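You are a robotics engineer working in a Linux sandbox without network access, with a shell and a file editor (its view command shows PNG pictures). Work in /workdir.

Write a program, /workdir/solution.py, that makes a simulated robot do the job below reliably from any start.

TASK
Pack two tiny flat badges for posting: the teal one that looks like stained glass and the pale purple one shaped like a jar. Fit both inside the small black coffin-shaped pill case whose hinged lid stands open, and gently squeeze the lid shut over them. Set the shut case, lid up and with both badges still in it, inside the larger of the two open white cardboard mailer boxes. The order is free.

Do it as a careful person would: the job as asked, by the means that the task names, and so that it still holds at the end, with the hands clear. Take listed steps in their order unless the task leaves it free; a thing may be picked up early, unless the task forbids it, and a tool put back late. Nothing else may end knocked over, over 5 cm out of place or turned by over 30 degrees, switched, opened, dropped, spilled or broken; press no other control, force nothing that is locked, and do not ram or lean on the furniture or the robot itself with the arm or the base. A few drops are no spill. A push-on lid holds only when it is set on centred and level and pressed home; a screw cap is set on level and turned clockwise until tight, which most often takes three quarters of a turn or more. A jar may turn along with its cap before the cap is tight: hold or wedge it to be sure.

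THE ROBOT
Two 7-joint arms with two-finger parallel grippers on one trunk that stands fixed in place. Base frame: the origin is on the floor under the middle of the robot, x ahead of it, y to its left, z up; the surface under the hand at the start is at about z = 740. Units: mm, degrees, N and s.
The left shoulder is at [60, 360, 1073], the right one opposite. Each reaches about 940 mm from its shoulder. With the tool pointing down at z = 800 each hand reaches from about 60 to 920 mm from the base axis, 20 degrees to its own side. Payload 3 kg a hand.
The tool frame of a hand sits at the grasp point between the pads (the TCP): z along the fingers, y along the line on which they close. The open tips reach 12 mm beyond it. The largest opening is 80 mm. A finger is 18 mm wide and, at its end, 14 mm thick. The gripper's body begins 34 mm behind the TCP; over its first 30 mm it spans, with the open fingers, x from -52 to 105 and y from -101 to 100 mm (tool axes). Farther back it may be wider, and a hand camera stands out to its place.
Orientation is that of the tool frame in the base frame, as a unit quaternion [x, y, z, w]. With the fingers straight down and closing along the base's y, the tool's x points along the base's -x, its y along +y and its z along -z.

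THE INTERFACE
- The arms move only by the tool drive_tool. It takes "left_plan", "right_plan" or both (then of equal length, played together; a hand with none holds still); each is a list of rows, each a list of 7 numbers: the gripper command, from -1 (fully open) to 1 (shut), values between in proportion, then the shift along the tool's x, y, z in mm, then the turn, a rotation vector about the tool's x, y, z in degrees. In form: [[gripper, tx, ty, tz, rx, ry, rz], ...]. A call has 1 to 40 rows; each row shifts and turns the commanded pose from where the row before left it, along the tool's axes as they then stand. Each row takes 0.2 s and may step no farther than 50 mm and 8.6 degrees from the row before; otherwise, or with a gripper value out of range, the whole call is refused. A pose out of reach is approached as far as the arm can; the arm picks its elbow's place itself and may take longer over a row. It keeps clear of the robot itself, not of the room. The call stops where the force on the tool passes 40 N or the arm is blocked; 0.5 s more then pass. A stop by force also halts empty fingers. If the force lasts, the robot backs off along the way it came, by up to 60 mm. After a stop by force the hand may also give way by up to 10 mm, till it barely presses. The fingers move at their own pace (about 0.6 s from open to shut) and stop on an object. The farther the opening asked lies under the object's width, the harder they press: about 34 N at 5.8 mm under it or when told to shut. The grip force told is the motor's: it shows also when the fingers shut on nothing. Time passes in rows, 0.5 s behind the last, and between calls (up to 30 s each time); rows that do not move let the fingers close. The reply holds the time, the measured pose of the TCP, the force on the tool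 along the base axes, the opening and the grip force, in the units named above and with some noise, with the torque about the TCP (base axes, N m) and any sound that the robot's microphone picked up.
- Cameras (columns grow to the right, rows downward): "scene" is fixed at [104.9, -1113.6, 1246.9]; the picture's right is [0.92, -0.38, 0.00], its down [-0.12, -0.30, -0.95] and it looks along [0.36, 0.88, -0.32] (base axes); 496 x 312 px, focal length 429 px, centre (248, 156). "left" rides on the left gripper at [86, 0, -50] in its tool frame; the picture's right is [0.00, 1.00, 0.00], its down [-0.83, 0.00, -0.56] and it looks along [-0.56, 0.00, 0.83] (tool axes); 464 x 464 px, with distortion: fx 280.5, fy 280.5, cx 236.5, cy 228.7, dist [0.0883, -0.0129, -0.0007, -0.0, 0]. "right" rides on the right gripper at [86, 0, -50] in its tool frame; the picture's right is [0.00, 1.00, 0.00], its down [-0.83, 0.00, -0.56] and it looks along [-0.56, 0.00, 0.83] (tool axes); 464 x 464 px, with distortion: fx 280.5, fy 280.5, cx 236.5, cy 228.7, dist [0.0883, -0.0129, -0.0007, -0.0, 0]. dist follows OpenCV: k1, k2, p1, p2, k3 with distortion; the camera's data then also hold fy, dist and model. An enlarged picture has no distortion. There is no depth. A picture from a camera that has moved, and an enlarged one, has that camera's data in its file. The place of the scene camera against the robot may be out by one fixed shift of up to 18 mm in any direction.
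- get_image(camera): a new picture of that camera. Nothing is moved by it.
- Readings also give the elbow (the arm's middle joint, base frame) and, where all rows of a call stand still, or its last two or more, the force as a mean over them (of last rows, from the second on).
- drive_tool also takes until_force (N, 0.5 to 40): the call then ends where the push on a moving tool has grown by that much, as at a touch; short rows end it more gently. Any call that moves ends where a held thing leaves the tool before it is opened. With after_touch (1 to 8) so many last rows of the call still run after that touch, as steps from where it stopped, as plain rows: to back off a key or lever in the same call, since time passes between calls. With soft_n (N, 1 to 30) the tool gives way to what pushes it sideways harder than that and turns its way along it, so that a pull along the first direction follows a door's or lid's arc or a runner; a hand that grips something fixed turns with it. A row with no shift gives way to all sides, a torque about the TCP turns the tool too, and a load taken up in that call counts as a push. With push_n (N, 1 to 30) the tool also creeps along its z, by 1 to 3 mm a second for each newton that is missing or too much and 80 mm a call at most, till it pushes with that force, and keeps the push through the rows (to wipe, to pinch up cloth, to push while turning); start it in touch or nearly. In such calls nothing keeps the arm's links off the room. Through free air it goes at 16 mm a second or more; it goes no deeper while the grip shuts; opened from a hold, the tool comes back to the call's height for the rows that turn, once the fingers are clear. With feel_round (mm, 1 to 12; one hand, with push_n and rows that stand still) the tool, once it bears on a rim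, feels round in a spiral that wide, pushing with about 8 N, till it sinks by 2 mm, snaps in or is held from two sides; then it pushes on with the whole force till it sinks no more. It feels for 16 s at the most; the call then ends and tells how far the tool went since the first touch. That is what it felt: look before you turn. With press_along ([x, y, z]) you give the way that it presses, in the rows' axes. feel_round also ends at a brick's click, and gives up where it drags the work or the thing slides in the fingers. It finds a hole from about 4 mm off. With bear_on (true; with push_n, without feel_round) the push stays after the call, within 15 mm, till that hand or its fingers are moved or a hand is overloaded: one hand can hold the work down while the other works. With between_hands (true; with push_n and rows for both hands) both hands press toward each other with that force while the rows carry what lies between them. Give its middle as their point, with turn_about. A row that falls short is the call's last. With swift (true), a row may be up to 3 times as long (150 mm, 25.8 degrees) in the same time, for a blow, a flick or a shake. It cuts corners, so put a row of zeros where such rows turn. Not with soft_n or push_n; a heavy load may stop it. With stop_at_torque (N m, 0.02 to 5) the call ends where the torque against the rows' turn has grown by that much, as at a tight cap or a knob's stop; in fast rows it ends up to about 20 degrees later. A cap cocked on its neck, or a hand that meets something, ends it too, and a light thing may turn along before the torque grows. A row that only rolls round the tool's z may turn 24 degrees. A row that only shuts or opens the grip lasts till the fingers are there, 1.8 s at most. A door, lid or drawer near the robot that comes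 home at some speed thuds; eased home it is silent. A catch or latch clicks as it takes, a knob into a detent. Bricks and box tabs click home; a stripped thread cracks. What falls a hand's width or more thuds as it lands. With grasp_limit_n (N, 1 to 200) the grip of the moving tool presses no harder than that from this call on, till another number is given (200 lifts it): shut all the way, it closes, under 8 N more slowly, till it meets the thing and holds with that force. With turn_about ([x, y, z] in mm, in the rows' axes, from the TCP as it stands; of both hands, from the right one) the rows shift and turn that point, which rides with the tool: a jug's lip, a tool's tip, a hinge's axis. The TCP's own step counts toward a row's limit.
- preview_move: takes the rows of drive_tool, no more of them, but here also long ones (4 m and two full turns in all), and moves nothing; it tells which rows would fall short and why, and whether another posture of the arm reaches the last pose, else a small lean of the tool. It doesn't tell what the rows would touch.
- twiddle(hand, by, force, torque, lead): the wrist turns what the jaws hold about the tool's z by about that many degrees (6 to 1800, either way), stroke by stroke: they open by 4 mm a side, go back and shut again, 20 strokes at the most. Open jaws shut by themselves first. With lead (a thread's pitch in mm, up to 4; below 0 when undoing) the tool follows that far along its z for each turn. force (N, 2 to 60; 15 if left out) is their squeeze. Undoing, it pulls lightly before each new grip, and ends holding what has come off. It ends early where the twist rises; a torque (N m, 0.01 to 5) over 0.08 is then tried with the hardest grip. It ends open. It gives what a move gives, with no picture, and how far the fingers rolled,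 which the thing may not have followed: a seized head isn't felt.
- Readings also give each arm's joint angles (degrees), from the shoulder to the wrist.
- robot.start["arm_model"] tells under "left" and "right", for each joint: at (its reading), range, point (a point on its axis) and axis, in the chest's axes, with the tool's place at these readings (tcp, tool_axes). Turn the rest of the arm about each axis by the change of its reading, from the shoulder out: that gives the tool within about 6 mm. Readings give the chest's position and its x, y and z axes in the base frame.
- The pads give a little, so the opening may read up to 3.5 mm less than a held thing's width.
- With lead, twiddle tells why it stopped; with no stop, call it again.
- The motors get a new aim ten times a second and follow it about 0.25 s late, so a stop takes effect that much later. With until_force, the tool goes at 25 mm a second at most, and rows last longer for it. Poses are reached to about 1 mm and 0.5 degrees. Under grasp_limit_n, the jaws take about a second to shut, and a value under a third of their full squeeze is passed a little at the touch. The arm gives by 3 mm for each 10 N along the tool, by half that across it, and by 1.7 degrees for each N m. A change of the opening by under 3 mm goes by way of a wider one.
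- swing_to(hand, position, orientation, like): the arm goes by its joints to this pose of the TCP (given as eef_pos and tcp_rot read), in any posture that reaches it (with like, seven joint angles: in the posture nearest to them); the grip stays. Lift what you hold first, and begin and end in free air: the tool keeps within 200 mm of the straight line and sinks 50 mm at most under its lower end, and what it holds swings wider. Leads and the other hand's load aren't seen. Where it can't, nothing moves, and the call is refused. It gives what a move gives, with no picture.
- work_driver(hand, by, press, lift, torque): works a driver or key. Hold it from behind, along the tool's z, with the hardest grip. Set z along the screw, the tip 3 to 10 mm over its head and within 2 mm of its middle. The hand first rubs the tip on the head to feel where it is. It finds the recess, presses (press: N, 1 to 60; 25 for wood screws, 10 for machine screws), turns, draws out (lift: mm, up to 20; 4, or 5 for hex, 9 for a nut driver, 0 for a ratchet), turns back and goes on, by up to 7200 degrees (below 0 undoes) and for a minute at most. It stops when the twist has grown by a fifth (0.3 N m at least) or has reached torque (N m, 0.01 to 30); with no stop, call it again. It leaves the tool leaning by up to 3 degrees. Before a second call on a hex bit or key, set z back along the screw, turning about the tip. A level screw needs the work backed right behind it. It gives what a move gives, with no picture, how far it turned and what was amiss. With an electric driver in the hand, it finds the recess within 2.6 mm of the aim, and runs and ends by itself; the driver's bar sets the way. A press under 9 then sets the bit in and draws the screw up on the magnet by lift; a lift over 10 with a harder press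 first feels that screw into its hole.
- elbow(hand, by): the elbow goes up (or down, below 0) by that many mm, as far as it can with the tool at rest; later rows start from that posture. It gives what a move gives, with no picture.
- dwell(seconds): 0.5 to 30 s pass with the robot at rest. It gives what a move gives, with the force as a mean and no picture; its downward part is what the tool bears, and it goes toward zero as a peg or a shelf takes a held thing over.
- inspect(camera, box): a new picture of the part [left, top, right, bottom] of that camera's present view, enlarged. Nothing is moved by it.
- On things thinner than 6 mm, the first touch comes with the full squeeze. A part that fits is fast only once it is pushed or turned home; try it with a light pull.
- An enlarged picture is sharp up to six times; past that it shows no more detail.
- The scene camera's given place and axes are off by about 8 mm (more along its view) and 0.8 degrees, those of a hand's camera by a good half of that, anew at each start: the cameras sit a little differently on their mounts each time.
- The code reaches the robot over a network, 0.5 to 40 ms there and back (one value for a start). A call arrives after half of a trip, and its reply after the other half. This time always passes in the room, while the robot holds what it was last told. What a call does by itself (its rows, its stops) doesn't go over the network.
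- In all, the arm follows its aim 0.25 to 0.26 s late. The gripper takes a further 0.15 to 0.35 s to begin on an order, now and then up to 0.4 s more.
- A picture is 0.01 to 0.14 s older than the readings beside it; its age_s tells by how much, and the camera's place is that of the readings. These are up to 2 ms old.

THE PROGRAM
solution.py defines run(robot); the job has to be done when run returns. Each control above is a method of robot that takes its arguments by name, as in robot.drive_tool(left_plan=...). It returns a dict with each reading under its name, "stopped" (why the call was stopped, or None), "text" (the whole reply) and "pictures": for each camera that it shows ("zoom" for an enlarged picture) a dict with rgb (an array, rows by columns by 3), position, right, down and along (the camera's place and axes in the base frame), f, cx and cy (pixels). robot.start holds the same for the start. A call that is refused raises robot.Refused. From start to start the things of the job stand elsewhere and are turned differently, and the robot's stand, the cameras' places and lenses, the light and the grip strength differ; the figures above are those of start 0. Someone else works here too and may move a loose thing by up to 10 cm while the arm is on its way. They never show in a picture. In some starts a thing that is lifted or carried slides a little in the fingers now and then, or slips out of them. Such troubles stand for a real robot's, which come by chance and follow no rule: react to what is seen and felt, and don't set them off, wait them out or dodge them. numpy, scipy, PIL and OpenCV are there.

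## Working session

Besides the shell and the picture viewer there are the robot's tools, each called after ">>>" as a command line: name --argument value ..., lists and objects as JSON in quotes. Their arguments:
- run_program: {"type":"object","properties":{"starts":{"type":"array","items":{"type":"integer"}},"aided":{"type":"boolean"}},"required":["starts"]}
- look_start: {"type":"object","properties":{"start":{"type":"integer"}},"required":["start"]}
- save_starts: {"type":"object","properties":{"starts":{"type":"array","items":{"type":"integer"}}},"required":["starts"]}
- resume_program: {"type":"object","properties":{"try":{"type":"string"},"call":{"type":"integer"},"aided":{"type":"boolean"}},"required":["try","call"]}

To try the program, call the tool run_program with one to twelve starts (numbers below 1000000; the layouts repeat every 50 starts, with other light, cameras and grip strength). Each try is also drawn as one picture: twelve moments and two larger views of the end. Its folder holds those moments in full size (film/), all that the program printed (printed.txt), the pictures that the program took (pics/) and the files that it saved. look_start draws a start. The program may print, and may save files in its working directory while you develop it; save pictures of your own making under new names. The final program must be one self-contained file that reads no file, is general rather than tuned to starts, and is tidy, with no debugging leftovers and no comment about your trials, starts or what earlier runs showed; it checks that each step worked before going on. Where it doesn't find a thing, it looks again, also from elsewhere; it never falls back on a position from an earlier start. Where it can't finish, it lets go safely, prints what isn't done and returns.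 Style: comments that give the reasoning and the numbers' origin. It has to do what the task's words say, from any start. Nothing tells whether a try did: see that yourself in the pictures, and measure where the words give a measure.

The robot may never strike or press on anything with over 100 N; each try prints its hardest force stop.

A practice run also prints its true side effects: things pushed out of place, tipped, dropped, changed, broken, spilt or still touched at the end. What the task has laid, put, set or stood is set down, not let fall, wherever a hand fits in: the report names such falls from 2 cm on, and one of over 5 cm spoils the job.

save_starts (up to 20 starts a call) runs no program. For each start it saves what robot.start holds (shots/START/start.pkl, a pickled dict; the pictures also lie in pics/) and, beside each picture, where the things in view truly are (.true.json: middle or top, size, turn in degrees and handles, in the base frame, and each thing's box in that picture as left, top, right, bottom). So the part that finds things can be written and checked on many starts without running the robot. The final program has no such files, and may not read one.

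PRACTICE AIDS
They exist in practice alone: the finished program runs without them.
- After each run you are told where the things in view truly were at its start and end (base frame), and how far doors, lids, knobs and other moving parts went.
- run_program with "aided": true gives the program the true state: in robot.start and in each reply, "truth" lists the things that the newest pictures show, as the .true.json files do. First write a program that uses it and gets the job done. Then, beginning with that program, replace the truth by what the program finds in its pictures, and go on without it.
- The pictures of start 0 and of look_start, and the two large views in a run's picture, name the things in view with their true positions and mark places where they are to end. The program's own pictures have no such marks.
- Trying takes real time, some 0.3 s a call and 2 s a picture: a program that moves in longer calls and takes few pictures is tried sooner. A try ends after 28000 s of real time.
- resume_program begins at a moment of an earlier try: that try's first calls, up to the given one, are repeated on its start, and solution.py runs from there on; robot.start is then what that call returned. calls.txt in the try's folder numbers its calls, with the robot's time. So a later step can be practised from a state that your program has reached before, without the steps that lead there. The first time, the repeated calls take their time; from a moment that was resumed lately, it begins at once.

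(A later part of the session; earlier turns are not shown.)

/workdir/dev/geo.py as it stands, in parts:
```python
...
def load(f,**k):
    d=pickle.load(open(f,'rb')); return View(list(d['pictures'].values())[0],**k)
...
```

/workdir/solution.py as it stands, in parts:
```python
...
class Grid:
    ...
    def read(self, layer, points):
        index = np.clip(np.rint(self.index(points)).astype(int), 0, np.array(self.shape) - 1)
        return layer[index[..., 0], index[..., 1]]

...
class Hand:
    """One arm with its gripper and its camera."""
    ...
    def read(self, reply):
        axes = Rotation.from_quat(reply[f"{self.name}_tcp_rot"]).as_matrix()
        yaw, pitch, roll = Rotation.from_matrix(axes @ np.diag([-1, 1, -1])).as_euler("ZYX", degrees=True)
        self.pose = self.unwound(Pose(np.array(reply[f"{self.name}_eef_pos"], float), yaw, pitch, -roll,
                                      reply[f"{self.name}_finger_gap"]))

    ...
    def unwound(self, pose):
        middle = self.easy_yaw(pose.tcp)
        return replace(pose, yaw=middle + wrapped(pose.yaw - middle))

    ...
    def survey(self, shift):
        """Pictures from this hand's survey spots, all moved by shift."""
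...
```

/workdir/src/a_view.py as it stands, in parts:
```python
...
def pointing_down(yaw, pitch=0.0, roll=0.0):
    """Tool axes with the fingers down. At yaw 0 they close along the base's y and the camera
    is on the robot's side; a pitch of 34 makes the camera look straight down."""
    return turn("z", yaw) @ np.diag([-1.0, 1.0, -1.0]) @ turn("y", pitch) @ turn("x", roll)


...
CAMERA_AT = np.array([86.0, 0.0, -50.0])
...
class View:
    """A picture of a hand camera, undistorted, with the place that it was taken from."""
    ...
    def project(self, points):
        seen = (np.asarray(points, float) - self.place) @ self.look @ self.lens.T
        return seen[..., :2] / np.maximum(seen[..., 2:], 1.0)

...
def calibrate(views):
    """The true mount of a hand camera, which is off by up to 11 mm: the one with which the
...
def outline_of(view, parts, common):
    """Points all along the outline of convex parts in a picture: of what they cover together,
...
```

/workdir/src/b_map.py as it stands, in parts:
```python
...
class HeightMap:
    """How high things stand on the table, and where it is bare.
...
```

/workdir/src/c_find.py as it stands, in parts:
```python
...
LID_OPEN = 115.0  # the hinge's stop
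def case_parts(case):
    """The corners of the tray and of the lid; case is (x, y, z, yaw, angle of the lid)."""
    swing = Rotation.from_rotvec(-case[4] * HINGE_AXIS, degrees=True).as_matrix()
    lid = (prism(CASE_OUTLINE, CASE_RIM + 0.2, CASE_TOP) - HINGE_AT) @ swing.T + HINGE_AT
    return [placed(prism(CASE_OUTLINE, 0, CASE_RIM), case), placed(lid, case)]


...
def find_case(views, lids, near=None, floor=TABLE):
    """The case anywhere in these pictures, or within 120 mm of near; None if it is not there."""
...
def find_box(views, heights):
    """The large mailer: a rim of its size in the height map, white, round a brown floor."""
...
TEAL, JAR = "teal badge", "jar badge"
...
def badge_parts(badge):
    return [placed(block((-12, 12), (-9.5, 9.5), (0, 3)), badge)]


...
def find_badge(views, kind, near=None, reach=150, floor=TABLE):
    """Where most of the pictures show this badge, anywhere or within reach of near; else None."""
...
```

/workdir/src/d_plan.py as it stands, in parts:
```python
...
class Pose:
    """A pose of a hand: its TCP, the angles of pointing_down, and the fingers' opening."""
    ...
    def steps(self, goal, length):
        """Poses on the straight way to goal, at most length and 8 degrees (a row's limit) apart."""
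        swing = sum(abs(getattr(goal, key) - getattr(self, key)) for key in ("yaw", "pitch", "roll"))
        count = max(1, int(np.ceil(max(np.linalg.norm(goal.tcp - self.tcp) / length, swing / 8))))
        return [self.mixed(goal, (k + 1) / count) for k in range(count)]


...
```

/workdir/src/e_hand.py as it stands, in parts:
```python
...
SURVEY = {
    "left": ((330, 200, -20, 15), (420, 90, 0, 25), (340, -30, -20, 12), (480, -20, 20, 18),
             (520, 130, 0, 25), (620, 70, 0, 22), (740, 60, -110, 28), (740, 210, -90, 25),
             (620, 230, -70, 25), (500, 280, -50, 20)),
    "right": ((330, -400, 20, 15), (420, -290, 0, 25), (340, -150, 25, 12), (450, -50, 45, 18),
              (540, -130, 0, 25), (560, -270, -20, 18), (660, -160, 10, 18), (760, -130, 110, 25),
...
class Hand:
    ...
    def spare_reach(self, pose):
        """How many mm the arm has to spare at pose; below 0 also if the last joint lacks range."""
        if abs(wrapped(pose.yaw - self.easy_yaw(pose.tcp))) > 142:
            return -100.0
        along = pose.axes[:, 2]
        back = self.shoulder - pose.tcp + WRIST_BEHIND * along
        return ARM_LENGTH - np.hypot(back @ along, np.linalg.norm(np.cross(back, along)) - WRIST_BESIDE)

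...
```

>>> run_program --starts '[8,13,5,10]' --aided true

```text
start 8: the program crashed; ended at 14 s after 14 calls; force stops 0; side effects: none; picture: runs/010_start8/film.png
truly, at the start (base frame, mm): stained glass badge middle [489.0, -360.0, 741.0], turned 33.0 degrees; hinged pill case middle [653.0, 181.0, 748.0], turned 39.0 degrees; pill case lid middle [629.0, 161.0, 772.0], turned to 115.0 degrees (shut 0.0, open 115.0); large white mailer box top [800.0, -111.0, 762.0], turned -132.0 degrees; right dust flap of the large white mailer box middle [737.0, -177.0, 844.0], turned to 125.0 degrees (shut 0.0, open 200.0); plush bat middle [777.0, 286.0, 793.0]; sealed tube of pins middle [686.0, 317.0, 756.0], turned -65.0 degrees; pen button middle [579.0, 297.0, 746.0], slid to -0.0 (shut 0.0, open 5.0); lid of the large white mailer box middle [722.0, -40.0, 817.0], turned to 192.4 degrees (shut 0.0, open 205.0); string doll middle [708.0, 285.0, 752.0], turned -90.0 degrees; bookmark middle [535.0, 273.0, 745.0], turned -90.0 degrees; skull charm middle [571.0, 334.0, 743.0], turned -90.0 degrees; skeleton leg middle [642.0, 386.0, 753.0], turned to 9.3 degrees (shut -45.0, open 45.0); skeleton arm middle [700.0, 375.0, 753.0], turned to 0.8 degrees (shut -45.0, open 45.0); zombie charm middle [587.0, 364.0, 741.0], turned -90.0 degrees; spider pen middle [506.0, 302.0, 747.0], turned -95.0 degrees
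truly, at the end (base frame, mm): stained glass badge middle [489.0, -360.0, 741.0], turned 33.0 degrees; hinged pill case middle [653.0, 181.0, 748.0], turned 39.0 degrees; pill case lid middle [629.0, 161.0, 772.0], turned to 115.0 degrees (shut 0.0, open 115.0); tuck of the large white mailer box middle [678.0, 0.0, 806.0], turned to 86.0 degrees (shut 0.0, open 90.0); lid of the large white mailer box middle [722.0, -40.0, 817.0], turned to 192.4 degrees (shut 0.0, open 205.0); left dust flap of the large white mailer box middle [854.0, -49.0, 848.0], turned to 96.0 degrees (shut 0.0, open 200.0); steel rod middle [649.0, 48.0, 744.0], turned -90.0 degrees; melting skull figurine middle [843.0, 136.0, 800.0], turned -90.0 degrees; right dust flap of the large white mailer box middle [737.0, -177.0, 844.0], turned to 125.0 degrees (shut 0.0, open 200.0); large white mailer box middle [800.0, -111.0, 794.0], turned -132.0 degrees; gridded measuring board middle [764.0, -85.0, 752.0], turned -85.0 degrees; heart box lid middle [470.0, 131.0, 786.0], turned -90.0 degrees; display card middle [871.0, 81.0, 740.0], turned -90.0 degrees; plush bat middle [777.0, 286.0, 793.0]; heart box middle [470.0, 131.0, 761.0], turned -90.0 degrees; ghost vase middle [933.0, 176.0, 810.0], turned -91.0 degrees
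truly, parts that move: pill case lid turns from 0 (shut) to 115 (open) degrees: 115 at the start, 115 to 115 on the way, 115 at the end; right dust flap of the large white mailer box turns from 0 (shut) to 200 (open) degrees: 125 at the start, 125 to 125 on the way, 125 at the end; pen button slides from 0 (shut) to 5 (open) mm: -0 at the start, -0 to -0 on the way, -0 at the end; lid of the large white mailer box turns from 0 (shut) to 205 (open) degrees: 192.4 at the start, 192.4 to 192.4 on the way, 192.4 at the end; skeleton leg turns from -45 (shut) to 45 (open) degrees: 9.3 at the start, 9.3 to 9.3 on the way, 9.3 at the end; skeleton arm turns from -45 (shut) to 45 (open) degrees: 0.8 at the start, 0.8 to 0.8 on the way, 0.8 at the end; skeleton leg turns from -45 (shut) to 45 (open) degrees: 9.3 at the start, 9.3 to 9.3 on the way, 9.3 at the end; skeleton leg turns from -45 (shut) to 45 (open) degrees: -15 at the start, -15 to -15 on the way, -15 at the end
Traceback (most recent call last):
  File "solution.py", line 851, in run
    robot.pics=[]; V=h.survey(np.zeros(3)); out[h.name]=robot.pics
                     ~~~~~~~~^^^^^^^^^^^^^
  File "solution.py", line 836, in survey
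    self.drive(Pose(tcp, yaw, pitch))
    ~~~~~~~~~~^^^^^^^^^^^^^^^^^^^^^^^
  File "solution.py", line 821, in drive
    raise Stuck(f"the {self.name} hand did not get to {last.tcp.round()}: {reply['stopped']}")
<run_path>.Stuck: the left hand did not get to [ 722.   11. 1005.]: None

start 13: the program crashed; ended at 12 s after 12 calls; force stops 0; side effects: none; picture: runs/010_start13/film.png
truly, at the start (base frame, mm): stained glass badge middle [553.0, -365.0, 741.0], turned 38.0 degrees; hinged pill case middle [746.0, 106.0, 748.0], turned -13.0 degrees; skull jar badge middle [485.0, -127.0, 741.0], turned -107.0 degrees; pill case lid middle [715.0, 112.0, 772.0], turned to 115.0 degrees (shut 0.0, open 115.0); large white mailer box top [800.0, -161.0, 762.0], turned -132.0 degrees; right dust flap of the large white mailer box middle [737.0, -227.0, 844.0], turned to 125.0 degrees (shut 0.0, open 200.0); lid of the large white mailer box middle [722.0, -90.0, 817.0], turned to 192.4 degrees (shut 0.0, open 205.0); heart box lid middle [470.0, 81.0, 786.0], turned -90.0 degrees; tuck of the large white mailer box middle [678.0, -50.0, 806.0], turned to 86.0 degrees (shut 0.0, open 90.0); bookmark middle [535.0, 223.0, 745.0], turned -90.0 degrees; spider pen middle [506.0, 252.0, 747.0], turned -95.0 degrees; key ring middle [498.0, 190.0, 742.0], turned to -0.1 degrees (shut -80.0, open 80.0); pen button middle [579.0, 247.0, 746.0], slid to -0.0 (shut 0.0, open 5.0); feather page marker middle [501.0, 237.0, 743.0], turned -90.0 degrees; feather page marker middle [502.0, 234.0, 742.0], turned -90.0 degrees; feather page marker middle [504.0, 229.0, 741.0], turned -90.0 degrees
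truly, at the end (base frame, mm): stained glass badge middle [553.0, -365.0, 741.0], turned 38.0 degrees; hinged pill case middle [746.0, 106.0, 748.0], turned -13.0 degrees; skull jar badge middle [485.0, -127.0, 741.0], turned -107.0 degrees; pill case lid middle [715.0, 112.0, 772.0], turned to 115.0 degrees (shut 0.0, open 115.0); tuck of the large white mailer box middle [678.0, -50.0, 806.0], turned to 86.0 degrees (shut 0.0, open 90.0); lid of the large white mailer box middle [722.0, -90.0, 817.0], turned to 192.4 degrees (shut 0.0, open 205.0); melting skull figurine middle [843.0, 86.0, 800.0], turned -90.0 degrees; steel rod middle [649.0, -2.0, 744.0], turned -90.0 degrees; left dust flap of the large white mailer box middle [854.0, -99.0, 848.0], turned to 96.0 degrees (shut 0.0, open 200.0); plush bat middle [777.0, 236.0, 793.0]; heart box lid middle [470.0, 81.0, 786.0], turned -90.0 degrees; string doll middle [708.0, 235.0, 752.0], turned -90.0 degrees; sealed tube of pins middle [686.0, 267.0, 756.0], turned -65.0 degrees; heart box middle [470.0, 81.0, 761.0], turned -90.0 degrees; display card middle [871.0, 31.0, 740.0], turned -90.0 degrees; pen button middle [579.0, 247.0, 746.0], slid to -0.0 (shut 0.0, open 5.0)
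truly, parts that move: pill case lid turns from 0 (shut) to 115 (open) degrees: 115 at the start, 115 to 115 on the way, 115 at the end; right dust flap of the large white mailer box turns from 0 (shut) to 200 (open) degrees: 125 at the start, 125 to 125 on the way, 125 at the end; lid of the large white mailer box turns from 0 (shut) to 205 (open) degrees: 192.4 at the start, 192.4 to 192.4 on the way, 192.4 at the end; tuck of the large white mailer box turns from 0 (shut) to 90 (open) degrees: 86 at the start, 86 to 86 on the way, 86 at the end; key ring turns from -80 (shut) to 80 (open) degrees: -0.1 at the start, -0.1 to -0.1 on the way, -0.1 at the end; pen button slides from 0 (shut) to 5 (open) mm: -0 at the start, -0 to -0 on the way, -0 at the end; left dust flap of the large white mailer box turns from 0 (shut) to 200 (open) degrees: 96 at the start, 96 to 96 on the way, 96 at the end
Traceback (most recent call last):
  File "solution.py", line 851, in run
    robot.pics=[]; V=h.survey(np.zeros(3)); out[h.name]=robot.pics
                     ~~~~~~~~^^^^^^^^^^^^^
  File "solution.py", line 836, in survey
    self.drive(Pose(tcp, yaw, pitch))
    ~~~~~~~~~~^^^^^^^^^^^^^^^^^^^^^^^
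  File "solution.py", line 821, in drive
    raise Stuck(f"the {self.name} hand did not get to {last.tcp.round()}: {reply['stopped']}")
<run_path>.Stuck: the left hand did not get to [ 681.   70. 1011.]: None

start 5: the program crashed; ended at 4 s after 2 calls; force stops 0; side effects: none; picture: runs/010_start5/film.png
truly, at the start (base frame, mm): stained glass badge middle [324.0, -185.0, 741.0], turned -104.0 degrees; hinged pill case middle [517.0, 89.0, 748.0], turned -41.0 degrees; skull jar badge middle [398.0, -30.0, 741.0], turned -137.0 degrees; pill case lid middle [493.0, 109.0, 772.0], turned to 115.0 degrees (shut 0.0, open 115.0); large white mailer box top [700.0, -161.0, 762.0], turned -132.0 degrees; plush bat middle [677.0, 236.0, 793.0]; right dust flap of the large white mailer box middle [637.0, -227.0, 844.0], turned to 125.0 degrees (shut 0.0, open 200.0); string doll middle [608.0, 235.0, 752.0], turned -90.0 degrees; sealed tube of pins middle [586.0, 267.0, 756.0], turned -65.0 degrees; skeleton arm middle [600.0, 325.0, 753.0], turned to 0.8 degrees (shut -45.0, open 45.0); melting skull figurine middle [743.0, 86.0, 800.0], turned -90.0 degrees; rose skull figurine middle [776.0, 347.0, 792.0], turned -90.0 degrees; jointed skeleton toy middle [601.0, 375.0, 774.0], turned -90.0 degrees; wrapped planner middle [617.0, 327.0, 746.0], turned -90.0 degrees; skeleton leg middle [542.0, 336.0, 753.0], turned to 9.3 degrees (shut -45.0, open 45.0); ghost vase middle [833.0, 126.0, 810.0], turned -91.0 degrees
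truly, at the end (base frame, mm): stained glass badge middle [324.0, -185.0, 741.0], turned -104.0 degrees; hinged pill case middle [517.0, 89.0, 748.0], turned -41.0 degrees; pill case lid middle [493.0, 109.0, 772.0], turned to 115.0 degrees (shut 0.0, open 115.0); heart box lid middle [370.0, 81.0, 786.0], turned -90.0 degrees; key ring middle [398.0, 190.0, 742.0], turned to -0.1 degrees (shut -80.0, open 80.0); web heart keychain middle [342.0, 177.0, 742.0], turned -90.0 degrees; feather page marker middle [401.0, 237.0, 743.0], turned -90.0 degrees; bookmark middle [435.0, 223.0, 745.0], turned -90.0 degrees; spider pen middle [406.0, 252.0, 747.0], turned -95.0 degrees; heart box middle [370.0, 81.0, 761.0], turned -90.0 degrees; sticky note pack middle [410.0, 296.0, 744.0], turned -90.0 degrees; skull charm middle [471.0, 285.0, 743.0], turned -90.0 degrees; ghost earrings on card middle [385.0, 343.0, 747.0], turned -90.0 degrees; zombie charm middle [487.0, 314.0, 741.0], turned -90.0 degrees; coffin box lid middle [409.0, 398.0, 782.0], turned -90.0 degrees; sealed tube of pins middle [586.0, 267.0, 756.0], turned -65.0 degrees
truly, parts that move: pill case lid turns from 0 (shut) to 115 (open) degrees: 115 at the start, 115 to 115 on the way, 115 at the end; right dust flap of the large white mailer box turns from 0 (shut) to 200 (open) degrees: 125 at the start, 125 to 125 on the way, 125 at the end; skeleton arm turns from -45 (shut) to 45 (open) degrees: 0.8 at the start, 0.8 to 0.8 on the way, 0.8 at the end; skeleton leg turns from -45 (shut) to 45 (open) degrees: 9.3 at the start, 9.3 to 9.3 on the way, 9.3 at the end; key ring turns from -80 (shut) to 80 (open) degrees: -0.1 at the start, -0.1 to -0.1 on the way, -0.1 at the end
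Traceback (most recent call last):
  File "solution.py", line 851, in run
    robot.pics=[]; V=h.survey(np.zeros(3)); out[h.name]=robot.pics
                     ~~~~~~~~^^^^^^^^^^^^^
  File "solution.py", line 836, in survey
    self.drive(Pose(tcp, yaw, pitch))
    ~~~~~~~~~~^^^^^^^^^^^^^^^^^^^^^^^
  File "solution.py", line 821, in drive
    raise Stuck(f"the {self.name} hand did not get to {last.tcp.round()}: {reply['stopped']}")
<run_path>.Stuck: the left hand did not get to [ 396.  176. 1019.]: None

start 10: the program crashed; ended at 13 s after 14 calls; force stops 0; side effects: none; picture: runs/010_start10/film.png
truly, at the start (base frame, mm): stained glass badge middle [436.0, -124.0, 741.0], turned -120.0 degrees; hinged pill case middle [602.0, 43.0, 748.0], turned -132.0 degrees; skull jar badge middle [448.0, -177.0, 741.0], turned -102.0 degrees; pill case lid middle [622.0, 67.0, 772.0], turned to 115.0 degrees (shut 0.0, open 115.0); large white mailer box top [750.0, -210.0, 762.0], turned -132.0 degrees; plush bat middle [727.0, 186.0, 793.0]; right dust flap of the large white mailer box middle [687.0, -277.0, 844.0], turned to 125.0 degrees (shut 0.0, open 200.0); sealed tube of pins middle [635.0, 217.0, 756.0], turned -65.0 degrees; string doll middle [658.0, 185.0, 752.0], turned -90.0 degrees; skeleton arm middle [650.0, 275.0, 753.0], turned to 0.8 degrees (shut -45.0, open 45.0); jointed skeleton toy middle [651.0, 325.0, 774.0], turned -90.0 degrees; skeleton leg middle [592.0, 286.0, 753.0], turned to 9.3 degrees (shut -45.0, open 45.0); wrapped planner middle [667.0, 277.0, 746.0], turned -90.0 degrees; skeleton leg middle [588.0, 311.0, 754.0], turned to -15.0 degrees (shut -45.0, open 45.0); pen button middle [529.0, 197.0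, 746.0], slid to -0.0 (shut 0.0, open 5.0); skull charm middle [521.0, 235.0, 743.0], turned -90.0 degrees
truly, at the end (base frame, mm): stained glass badge middle [436.0, -124.0, 741.0], turned -120.0 degrees; hinged pill case middle [602.0, 43.0, 748.0], turned -132.0 degrees; skull jar badge middle [448.0, -177.0, 741.0], turned -102.0 degrees; pill case lid middle [622.0, 67.0, 772.0], turned to 115.0 degrees (shut 0.0, open 115.0); melting skull figurine middle [793.0, 36.0, 800.0], turned -90.0 degrees; plush bat middle [727.0, 186.0, 793.0]; tuck of the large white mailer box middle [628.0, -99.0, 806.0], turned to 86.0 degrees (shut 0.0, open 90.0); lid of the large white mailer box middle [672.0, -140.0, 817.0], turned to 192.4 degrees (shut 0.0, open 205.0); left dust flap of the large white mailer box middle [804.0, -148.0, 848.0], turned to 96.0 degrees (shut 0.0, open 200.0); ghost vase middle [883.0, 76.0, 810.0], turned -91.0 degrees; string doll middle [658.0, 185.0, 752.0], turned -90.0 degrees; steel rod middle [599.0, -52.0, 744.0], turned -90.0 degrees; sealed tube of pins middle [635.0, 217.0, 756.0], turned -65.0 degrees; display card middle [821.0, -19.0, 740.0], turned -90.0 degrees; backing card middle [831.0, 124.0, 740.0], turned -90.0 degrees; pen button middle [529.0, 197.0, 746.0], slid to -0.0 (shut 0.0, open 5.0)
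truly, parts that move: pill case lid turns from 0 (shut) to 115 (open) degrees: 115 at the start, 115 to 115 on the way, 115 at the end; right dust flap of the large white mailer box turns from 0 (shut) to 200 (open) degrees: 125 at the start, 125 to 125 on the way, 125 at the end; skeleton arm turns from -45 (shut) to 45 (open) degrees: 0.8 at the start, 0.8 to 0.8 on the way, 0.8 at the end; skeleton leg turns from -45 (shut) to 45 (open) degrees: 9.3 at the start, 9.3 to 9.3 on the way, 9.3 at the end; skeleton leg turns from -45 (shut) to 45 (open) degrees: -15 at the start, -15 to -15 on the way, -15 at the end; pen button slides from 0 (shut) to 5 (open) mm: -0 at the start, -0 to -0 on the way, -0 at the end; key ring turns from -80 (shut) to 80 (open) degrees: -0.1 at the start, -0.1 to -0.1 on the way, -0.1 at the end; tuck of the large white mailer box turns from 0 (shut) to 90 (open) degrees: 86 at the start, 86 to 86 on the way, 86 at the end
Traceback (most recent call last):
  File "solution.py", line 851, in run
    robot.pics=[]; V=h.survey(np.zeros(3)); out[h.name]=robot.pics
                     ~~~~~~~~^^^^^^^^^^^^^
  File "solution.py", line 836, in survey
    self.drive(Pose(tcp, yaw, pitch))
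    ~~~~~~~~~~^^^^^^^^^^^^^^^^^^^^^^^
  File "solution.py", line 821, in drive
    raise Stuck(f"the {self.name} hand did not get to {last.tcp.round()}: {reply['stopped']}")
<run_path>.Stuck: the left hand did not get to [ 722.   11. 1005.]: None
```

```bash
cd /workdir && cat > dev/survey_job.py <<'E'

import pickle
np.set_printoptions(suppress=True,precision=1,linewidth=200)
class Spy:
    def __init__(s,robot): s.r=robot; s.start=robot.start; s.pics=[]
    def get_image(s,**k):
        r=s.r.get_image(**k); s.pics.append(r); return r
    def __getattr__(s,n): return getattr(s.r,n)
_drive=Hand.drive
def drive(self,*goals,**k):
    try: r=_drive(self,*goals,**k); ok=''
    except Stuck: ok='MISS'
    g=self.unwound(goals[-1]); p=self.pose
    e=lambda p:np.r_[p.tcp-g.tcp,p.yaw-g.yaw,p.pitch-g.pitch,p.roll-g.roll]
    a=e(p); self.read(self.robot.dwell(seconds=0.5))
    open('log.txt','a').write(f'{self.name[0]} {a} {e(self.pose)} {ok}\n')
Hand.drive=drive
def run(robot):
    robot=Spy(robot); L,R=Hand(robot,'left'),Hand(robot,'right'); out={'start':robot.start}
    R.drive(R.rest)
    for h in (L,R):
        robot.pics=[]; V=h.survey(np.zeros(3)); out[h.name]=robot.pics
    pickle.dump(out,open('survey.pkl','wb'))
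E
cat src/*.py dev/survey_job.py > solution.py; python -c "import solution"
```

```text
(no output)
```

>>> run_program --starts '[5,13]' --aided true

```text
start 5: the program ran to its end; ended at 70 s after 69 calls; force stops 0; side effects: none; picture: runs/011_start5/film.png
truly, at the start (base frame, mm): stained glass badge middle [324.0, -185.0, 741.0], turned -104.0 degrees; hinged pill case middle [517.0, 89.0, 748.0], turned -41.0 degrees; skull jar badge middle [398.0, -30.0, 741.0], turned -137.0 degrees; pill case lid middle [493.0, 109.0, 772.0], turned to 115.0 degrees (shut 0.0, open 115.0); large white mailer box top [700.0, -161.0, 762.0], turned -132.0 degrees; plush bat middle [677.0, 236.0, 793.0]; right dust flap of the large white mailer box middle [637.0, -227.0, 844.0], turned to 125.0 degrees (shut 0.0, open 200.0); string doll middle [608.0, 235.0, 752.0], turned -90.0 degrees; sealed tube of pins middle [586.0, 267.0, 756.0], turned -65.0 degrees; skeleton arm middle [600.0, 325.0, 753.0], turned to 0.8 degrees (shut -45.0, open 45.0); melting skull figurine middle [743.0, 86.0, 800.0], turned -90.0 degrees; rose skull figurine middle [776.0, 347.0, 792.0], turned -90.0 degrees; jointed skeleton toy middle [601.0, 375.0, 774.0], turned -90.0 degrees; wrapped planner middle [617.0, 327.0, 746.0], turned -90.0 degrees; skeleton leg middle [542.0, 336.0, 753.0], turned to 9.3 degrees (shut -45.0, open 45.0); ghost vase middle [833.0, 126.0, 810.0], turned -91.0 degrees
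truly, at the end (base frame, mm): stained glass badge middle [324.0, -185.0, 741.0], turned -104.0 degrees; hinged pill case middle [517.0, 89.0, 748.0], turned -41.0 degrees; skull jar badge middle [398.0, -30.0, 741.0], turned -137.0 degrees; pill case lid middle [493.0, 109.0, 772.0], turned to 115.0 degrees (shut 0.0, open 115.0); coffin box lid middle [409.0, 398.0, 782.0], turned -90.0 degrees; printed zip pouch middle [405.0, 556.0, 756.0], its own corners [[348.0, 641.0, 753.0], [320.0, 480.0, 754.0], [498.0, 451.0, 759.0], [507.0, 683.0, 757.0]], 97% lying open; coffin box middle [409.0, 398.0, 759.0], turned -90.0 degrees; cat keychain middle [401.0, -548.0, 742.0], turned -90.0 degrees; key ring middle [454.0, -556.0, 742.0], turned to 0.0 degrees (shut -80.0, open 80.0); postage stamp badge middle [500.0, -450.0, 741.0], turned -90.0 degrees; potion bottle ornament middle [547.0, 428.0, 748.0], turned -90.0 degrees; ghost earrings on card middle [385.0, 343.0, 747.0], turned -90.0 degrees; potion bottle ornament middle [553.0, 444.0, 744.0], turned -90.0 degrees; rag doll charm middle [492.0, 353.0, 747.0], turned -90.0 degrees; skeleton leg middle [538.0, 361.0, 754.0], turned to -15.0 degrees (shut -45.0, open 45.0); potion bottle ornament middle [585.0, 432.0, 746.0], turned -90.0 degrees
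truly, parts that move: pill case lid turns from 0 (shut) to 115 (open) degrees: 115 at the start, 115 to 115 on the way, 115 at the end; right dust flap of the large white mailer box turns from 0 (shut) to 200 (open) degrees: 125 at the start, 125 to 125 on the way, 125 at the end; skeleton arm turns from -45 (shut) to 45 (open) degrees: 0.8 at the start, 0.8 to 0.8 on the way, 0.8 at the end; skeleton leg turns from -45 (shut) to 45 (open) degrees: 9.3 at the start, -15 to 9.3 on the way, -15 at the end; key ring turns from -80 (shut) to 80 (open) degrees: -0.1 at the start, -0.1 to 0 on the way, 0 at the end; pen button slides from 0 (shut) to 5 (open) mm: -0 at the start, -0 to -0 on the way, -0 at the end; tuck of the large white mailer box turns from 0 (shut) to 90 (open) degrees: 86 at the start, 86 to 86 on the way, 86 at the end; lid of the large white mailer box turns from 0 (shut) to 205 (open) degrees: 192.4 at the start, 192.4 to 192.4 on the way, 192.4 at the end

start 13: the program ran to its end; ended at 69 s after 69 calls; force stops 0; side effects: none; picture: runs/011_start13/film.png
truly, at the start (base frame, mm): stained glass badge middle [553.0, -365.0, 741.0], turned 38.0 degrees; hinged pill case middle [746.0, 106.0, 748.0], turned -13.0 degrees; skull jar badge middle [485.0, -127.0, 741.0], turned -107.0 degrees; pill case lid middle [715.0, 112.0, 772.0], turned to 115.0 degrees (shut 0.0, open 115.0); large white mailer box top [800.0, -161.0, 762.0], turned -132.0 degrees; right dust flap of the large white mailer box middle [737.0, -227.0, 844.0], turned to 125.0 degrees (shut 0.0, open 200.0); lid of the large white mailer box middle [722.0, -90.0, 817.0], turned to 192.4 degrees (shut 0.0, open 205.0); heart box lid middle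 [470.0, 81.0, 786.0], turned -90.0 degrees; tuck of the large white mailer box middle [678.0, -50.0, 806.0], turned to 86.0 degrees (shut 0.0, open 90.0); bookmark middle [535.0, 223.0, 745.0], turned -90.0 degrees; spider pen middle [506.0, 252.0, 747.0], turned -95.0 degrees; key ring middle [498.0, 190.0, 742.0], turned to -0.1 degrees (shut -80.0, open 80.0); pen button middle [579.0, 247.0, 746.0], slid to -0.0 (shut 0.0, open 5.0); feather page marker middle [501.0, 237.0, 743.0], turned -90.0 degrees; feather page marker middle [502.0, 234.0, 742.0], turned -90.0 degrees; feather page marker middle [504.0, 229.0, 741.0], turned -90.0 degrees
truly, at the end (base frame, mm): stained glass badge middle [553.0, -365.0, 741.0], turned 38.0 degrees; hinged pill case middle [746.0, 106.0, 748.0], turned -13.0 degrees; pill case lid middle [715.0, 112.0, 772.0], turned to 115.0 degrees (shut 0.0, open 115.0); coffin box lid middle [509.0, 398.0, 782.0], turned -90.0 degrees; coffin box middle [509.0, 398.0, 759.0], turned -90.0 degrees; printed zip pouch middle [505.0, 556.0, 756.0], its own corners [[448.0, 641.0, 753.0], [420.0, 480.0, 754.0], [598.0, 451.0, 759.0], [607.0, 683.0, 757.0]], 97% lying open; cat keychain middle [501.0, -548.0, 742.0], turned -90.0 degrees; ghost earrings on card middle [485.0, 343.0, 747.0], turned -90.0 degrees; key ring middle [554.0, -556.0, 742.0], turned to 0.0 degrees (shut -80.0, open 80.0); postage stamp badge middle [600.0, -450.0, 741.0], turned -90.0 degrees; sticky note pack middle [510.0, 296.0, 744.0], turned -90.0 degrees; rag doll charm middle [592.0, 353.0, 747.0], turned -90.0 degrees; potion bottle ornament middle [647.0, 428.0, 748.0], turned -90.0 degrees; potion bottle ornament middle [653.0, 444.0, 744.0], turned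 -90.0 degrees; skeleton leg middle [638.0, 361.0, 754.0], turned to -15.0 degrees (shut -45.0, open 45.0); zombie charm middle [587.0, 314.0, 741.0], turned -90.0 degrees
truly, parts that move: pill case lid turns from 0 (shut) to 115 (open) degrees: 115 at the start, 115 to 115 on the way, 115 at the end; right dust flap of the large white mailer box turns from 0 (shut) to 200 (open) degrees: 125 at the start, 125 to 125 on the way, 125 at the end; lid of the large white mailer box turns from 0 (shut) to 205 (open) degrees: 192.4 at the start, 192.4 to 192.4 on the way, 192.4 at the end; tuck of the large white mailer box turns from 0 (shut) to 90 (open) degrees: 86 at the start, 86 to 86 on the way, 86 at the end; key ring turns from -80 (shut) to 80 (open) degrees: -0.1 at the start, -0.1 to 0 on the way, 0 at the end; pen button slides from 0 (shut) to 5 (open) mm: -0 at the start, -0 to -0 on the way, -0 at the end; left dust flap of the large white mailer box turns from 0 (shut) to 200 (open) degrees: 96 at the start, 96 to 96 on the way, 96 at the end; skeleton arm turns from -45 (shut) to 45 (open) degrees: 0.8 at the start, 0.8 to 0.8 on the way, 0.8 at the end
```

```bash
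cd /workdir && cat runs/011_start5/log.txt
```

```text
r [-2.8  2.3  0.4 -0.1  0.  -0. ] [-2.5  2.5  0.3 -0.   0.  -0. ] 
l [-3.3  3.6  0.9 -0.1 -0.2  0.1] [-3.1  3.6  0.7  0.  -0.1  0.1] MISS
l [ 1.9 -3.3 -2.6  0.   0.3 -0.1] [ 2.  -3.  -2.5  0.   0.2 -0.1] MISS
l [-0.3 -0.2 -0.1  0.1 -0.2 -0. ] [-0.2 -0.1 -0.1  0.1 -0.2 -0. ] 
l [ 1.7  0.   2.1  0.  -0.1  0.1] [ 1.4  0.   2.2  0.  -0.2  0.1] 
l [ 0.1  2.1  3.3  0.   0.2 -0.1] [ 0.2  1.6  3.5  0.1  0.2 -0.2] 
l [ 1.5  1.1 -3.   0.  -0.1 -0. ] [ 1.3  1.3 -2.8  0.  -0.1 -0. ] 
l [-31.3  46.3   3.3  84.3  -4.8  -0.1] [-31.4  46.3   3.3  84.4  -4.8  -0.2] MISS
l [ 0.1  0.  -0.8 -0.  -0.3  0.1] [ 0.2  0.2 -0.5  0.1 -0.2 -0. ] 
l [-0.5 -0.  -0.   0.4  0.1  0.1] [-0.3 -0.1  0.3  0.3  0.1  0.1] 
l [-3.4  0.8  2.   0.4 -0.1 -0.3] [-3.3  0.7  1.9  0.2  0.  -0.2] 
l [-0.2 -1.1  0.5  0.1  0.2 -0. ] [ 0.1 -1.4  0.5  0.   0.3 -0.1] 
r [-1.5  0.2 -1.8  0.1  0.  -0.2] [-1.3  0.  -1.7  0.1  0.  -0.2] 
r [ 2.3  0.   1.1  0.3 -0.2  0.2] [ 2.4  0.1  1.2 -0.2 -0.   0.2] 
r [ 0.5 -0.7  0.3 -0.3  0.2  0. ] [ 0.5 -0.9  0.3 -0.4  0.2 -0.1] 
r [ 1.4  1.5 -1.6  0.1  0.1 -0.2] [ 1.3  1.3 -1.5 -0.1  0.1 -0.1] 
r [-0.1 -1.1  1.5 -0.2 -0.   0.1] [-0.2 -1.   1.3 -0.2 -0.   0.1] 
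r [ 1.2 -4.1  2.3  0.2  0.2 -0.1] [ 1.5 -3.7  2.   0.3  0.2 -0.1] MISS
r [-3.2  2.1 -3.4 -0.2 -0.3  0.2] [-3.3  2.1 -3.5 -0.2 -0.3  0.2] MISS
r [ 2.6  0.4 -0.2  0.  -0.2 -0.2] [ 2.6  0.5 -0.2 -0.1 -0.2 -0.1] 
r [ 3.1 -0.3 -1.2 -0.1 -0.1 -0. ] [ 3.1  0.1 -1.  -0.   0.   0.1] 
r [-2.   0.5  2.  -0.  -0.   0.2] [-1.2  0.9  1.5  0.2  0.1  0.1] 
r [ 1.7  0.4 -1.6  0.2 -0.1 -0.1] [ 2.   0.7 -1.7  0.3 -0.  -0.2] 
r [ 0.8  2.2  1.  -0.3 -0.1  0.1] [ 0.7  2.2  1.1 -0.2 -0.   0.2] 
```

```bash
cd /workdir && cat > dev/off.py <<'E'
import sys,pickle,time,glob,os,warnings,types
warnings.simplefilter('ignore')
exec(''.join(open(f).read() for f in sorted(glob.glob('/workdir/src/*.py'))))
np.set_printoptions(suppress=True,precision=2,linewidth=200)
CT=np.array([[0,1,0],[-.8265,0,-.5629],[-.5629,0,.8265]]).T
def mk(r,mount=np.zeros(6),gap=80):
    p=list(r['pictures'].values())[0]
    R=Rotation.from_matrix(np.column_stack([p['right'],p['down'],p['along']])@CT.T).as_matrix()
    return View(p,mount,p['position']-R@CAMERA_AT,R,gap)
def views(run):
    d=pickle.load(open(f'/workdir/runs/{run}/survey.pkl','rb')); V=[]
    for h in ('left','right'):
        v=[mk(r) for r in d[h]]; d[h+'mount']=calibrate(v); V+=v
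    return V,d
def tr(d,name):
    for r in d['left']+d['right']:
        for e in r['truth']:
            if e['name']==name: return e
def hands():
    r=types.SimpleNamespace(start=pickle.load(open('/workdir/shots/3/start.pkl','rb')))
    return Hand(r,'left'),Hand(r,'right')
def col(a,lo,hi):
    m=np.isnan(a); o=cv2.applyColorMap(np.clip(np.nan_to_num((a-lo)/(hi-lo))*255,0,255).astype(np.uint8),cv2.COLORMAP_TURBO)[...,::-1].copy(); o[m]=0; return o
def mapim(m):
    im=col(m.top,735,880); im[m.bare]=90; return im[::-1,::-1]
def show(rows,k=1,f='/workdir/tmp/m.png'):
    im=np.vstack([np.hstack([np.clip(i,0,255).astype(np.uint8) for i in r]) for r in rows])
    cv2.imwrite(f,cv2.resize(im,None,fx=k,fy=k,interpolation=cv2.INTER_NEAREST if k>=1 else cv2.INTER_AREA)[...,::-1])
def draw(v,parts,common=False,im=None,c=(255,255,0)):
    im=v.rgb.copy() if im is None else im
    mix,n=outline_of(v,parts,common)
    for u in v.project(mix@np.vstack(parts)):
        if 0<=u[0]<im.shape[1]-1 and 0<=u[1]<im.shape[0]-1: im[int(round(u[1])),int(round(u[0]))]=c
    return im
E
rm tmp/map*.pkl; cat > dev/u1.py <<'E'
exec(open('/workdir/dev/off.py').read())
for h in hands():
    last=h.rest
    for x,y,yaw,pitch in SURVEY[h.name]:
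        p=h.unwound(Pose(np.array([x,y,1090.])-pointing_down(yaw,pitch)@CAMERA_AT,yaw,pitch))
        print(h.name,x,y,round(h.spare_reach(p)),round(min(h.spare_reach(q) for q in last.steps(p,45))),end=' | '); last=p
    print()
R=[]
for run in ('011_start5','011_start13'):
    t=time.time(); V,d=views(run); t1=time.time()
    c=find_case(V,(LID_OPEN,)); B=[find_badge(V,k) for k in (TEAL,JAR)]; t2=time.time()
    m=HeightMap(V,case_parts(c)+sum((badge_parts(b) for b in B),[])); t3=time.time(); b=find_box(V,m)
    print(c,B,b,np.diff([t,t1,t2,t3,time.time()]))
    pickle.dump((m.top,m.bare,c,B,b),open(f'tmp/map_{run}.pkl','wb'))
    R.append(mapim(m))
show([R],1.4)
E
python dev/u1.py
```

```text
left 330 200 329 329 | left 420 90 205 205 | left 340 -30 197 197 | left 480 -20 146 146 | left 520 130 132 132 | left 620 70 26 26 | left 740 60 27 -11 | left 740 210 51 35 | left 620 230 120 73 | left 500 280 219 144 | 
right 330 -400 374 362 | right 420 -290 261 261 | right 340 -150 303 275 | right 450 -50 150 150 | right 540 -130 114 114 | right 560 -270 155 128 | right 660 -160 21 21 | right 760 -130 48 6 | right 780 -300 58 54 | right 650 -400 122 70 | right 500 -450 220 141 | 
[515.18  89.03 740.83 312.34 115.39] [array([ 324.12, -185.92,  740.  ,   86.13]), array([397.33, -27.97, 740.  ,  62.66])] [ 700.55 -161.29  758.91   47.65] [2.26 4.16 7.5  0.93]
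[745.03 105.18 740.   340.46 115.55] [array([ 554.11, -364.24,  740.  ,   48.56]), array([ 485.26, -127.32,  740.  ,   58.11])] [ 801.45 -160.28  760.17   47.71] [2.26 4.2  7.86 0.97]
```

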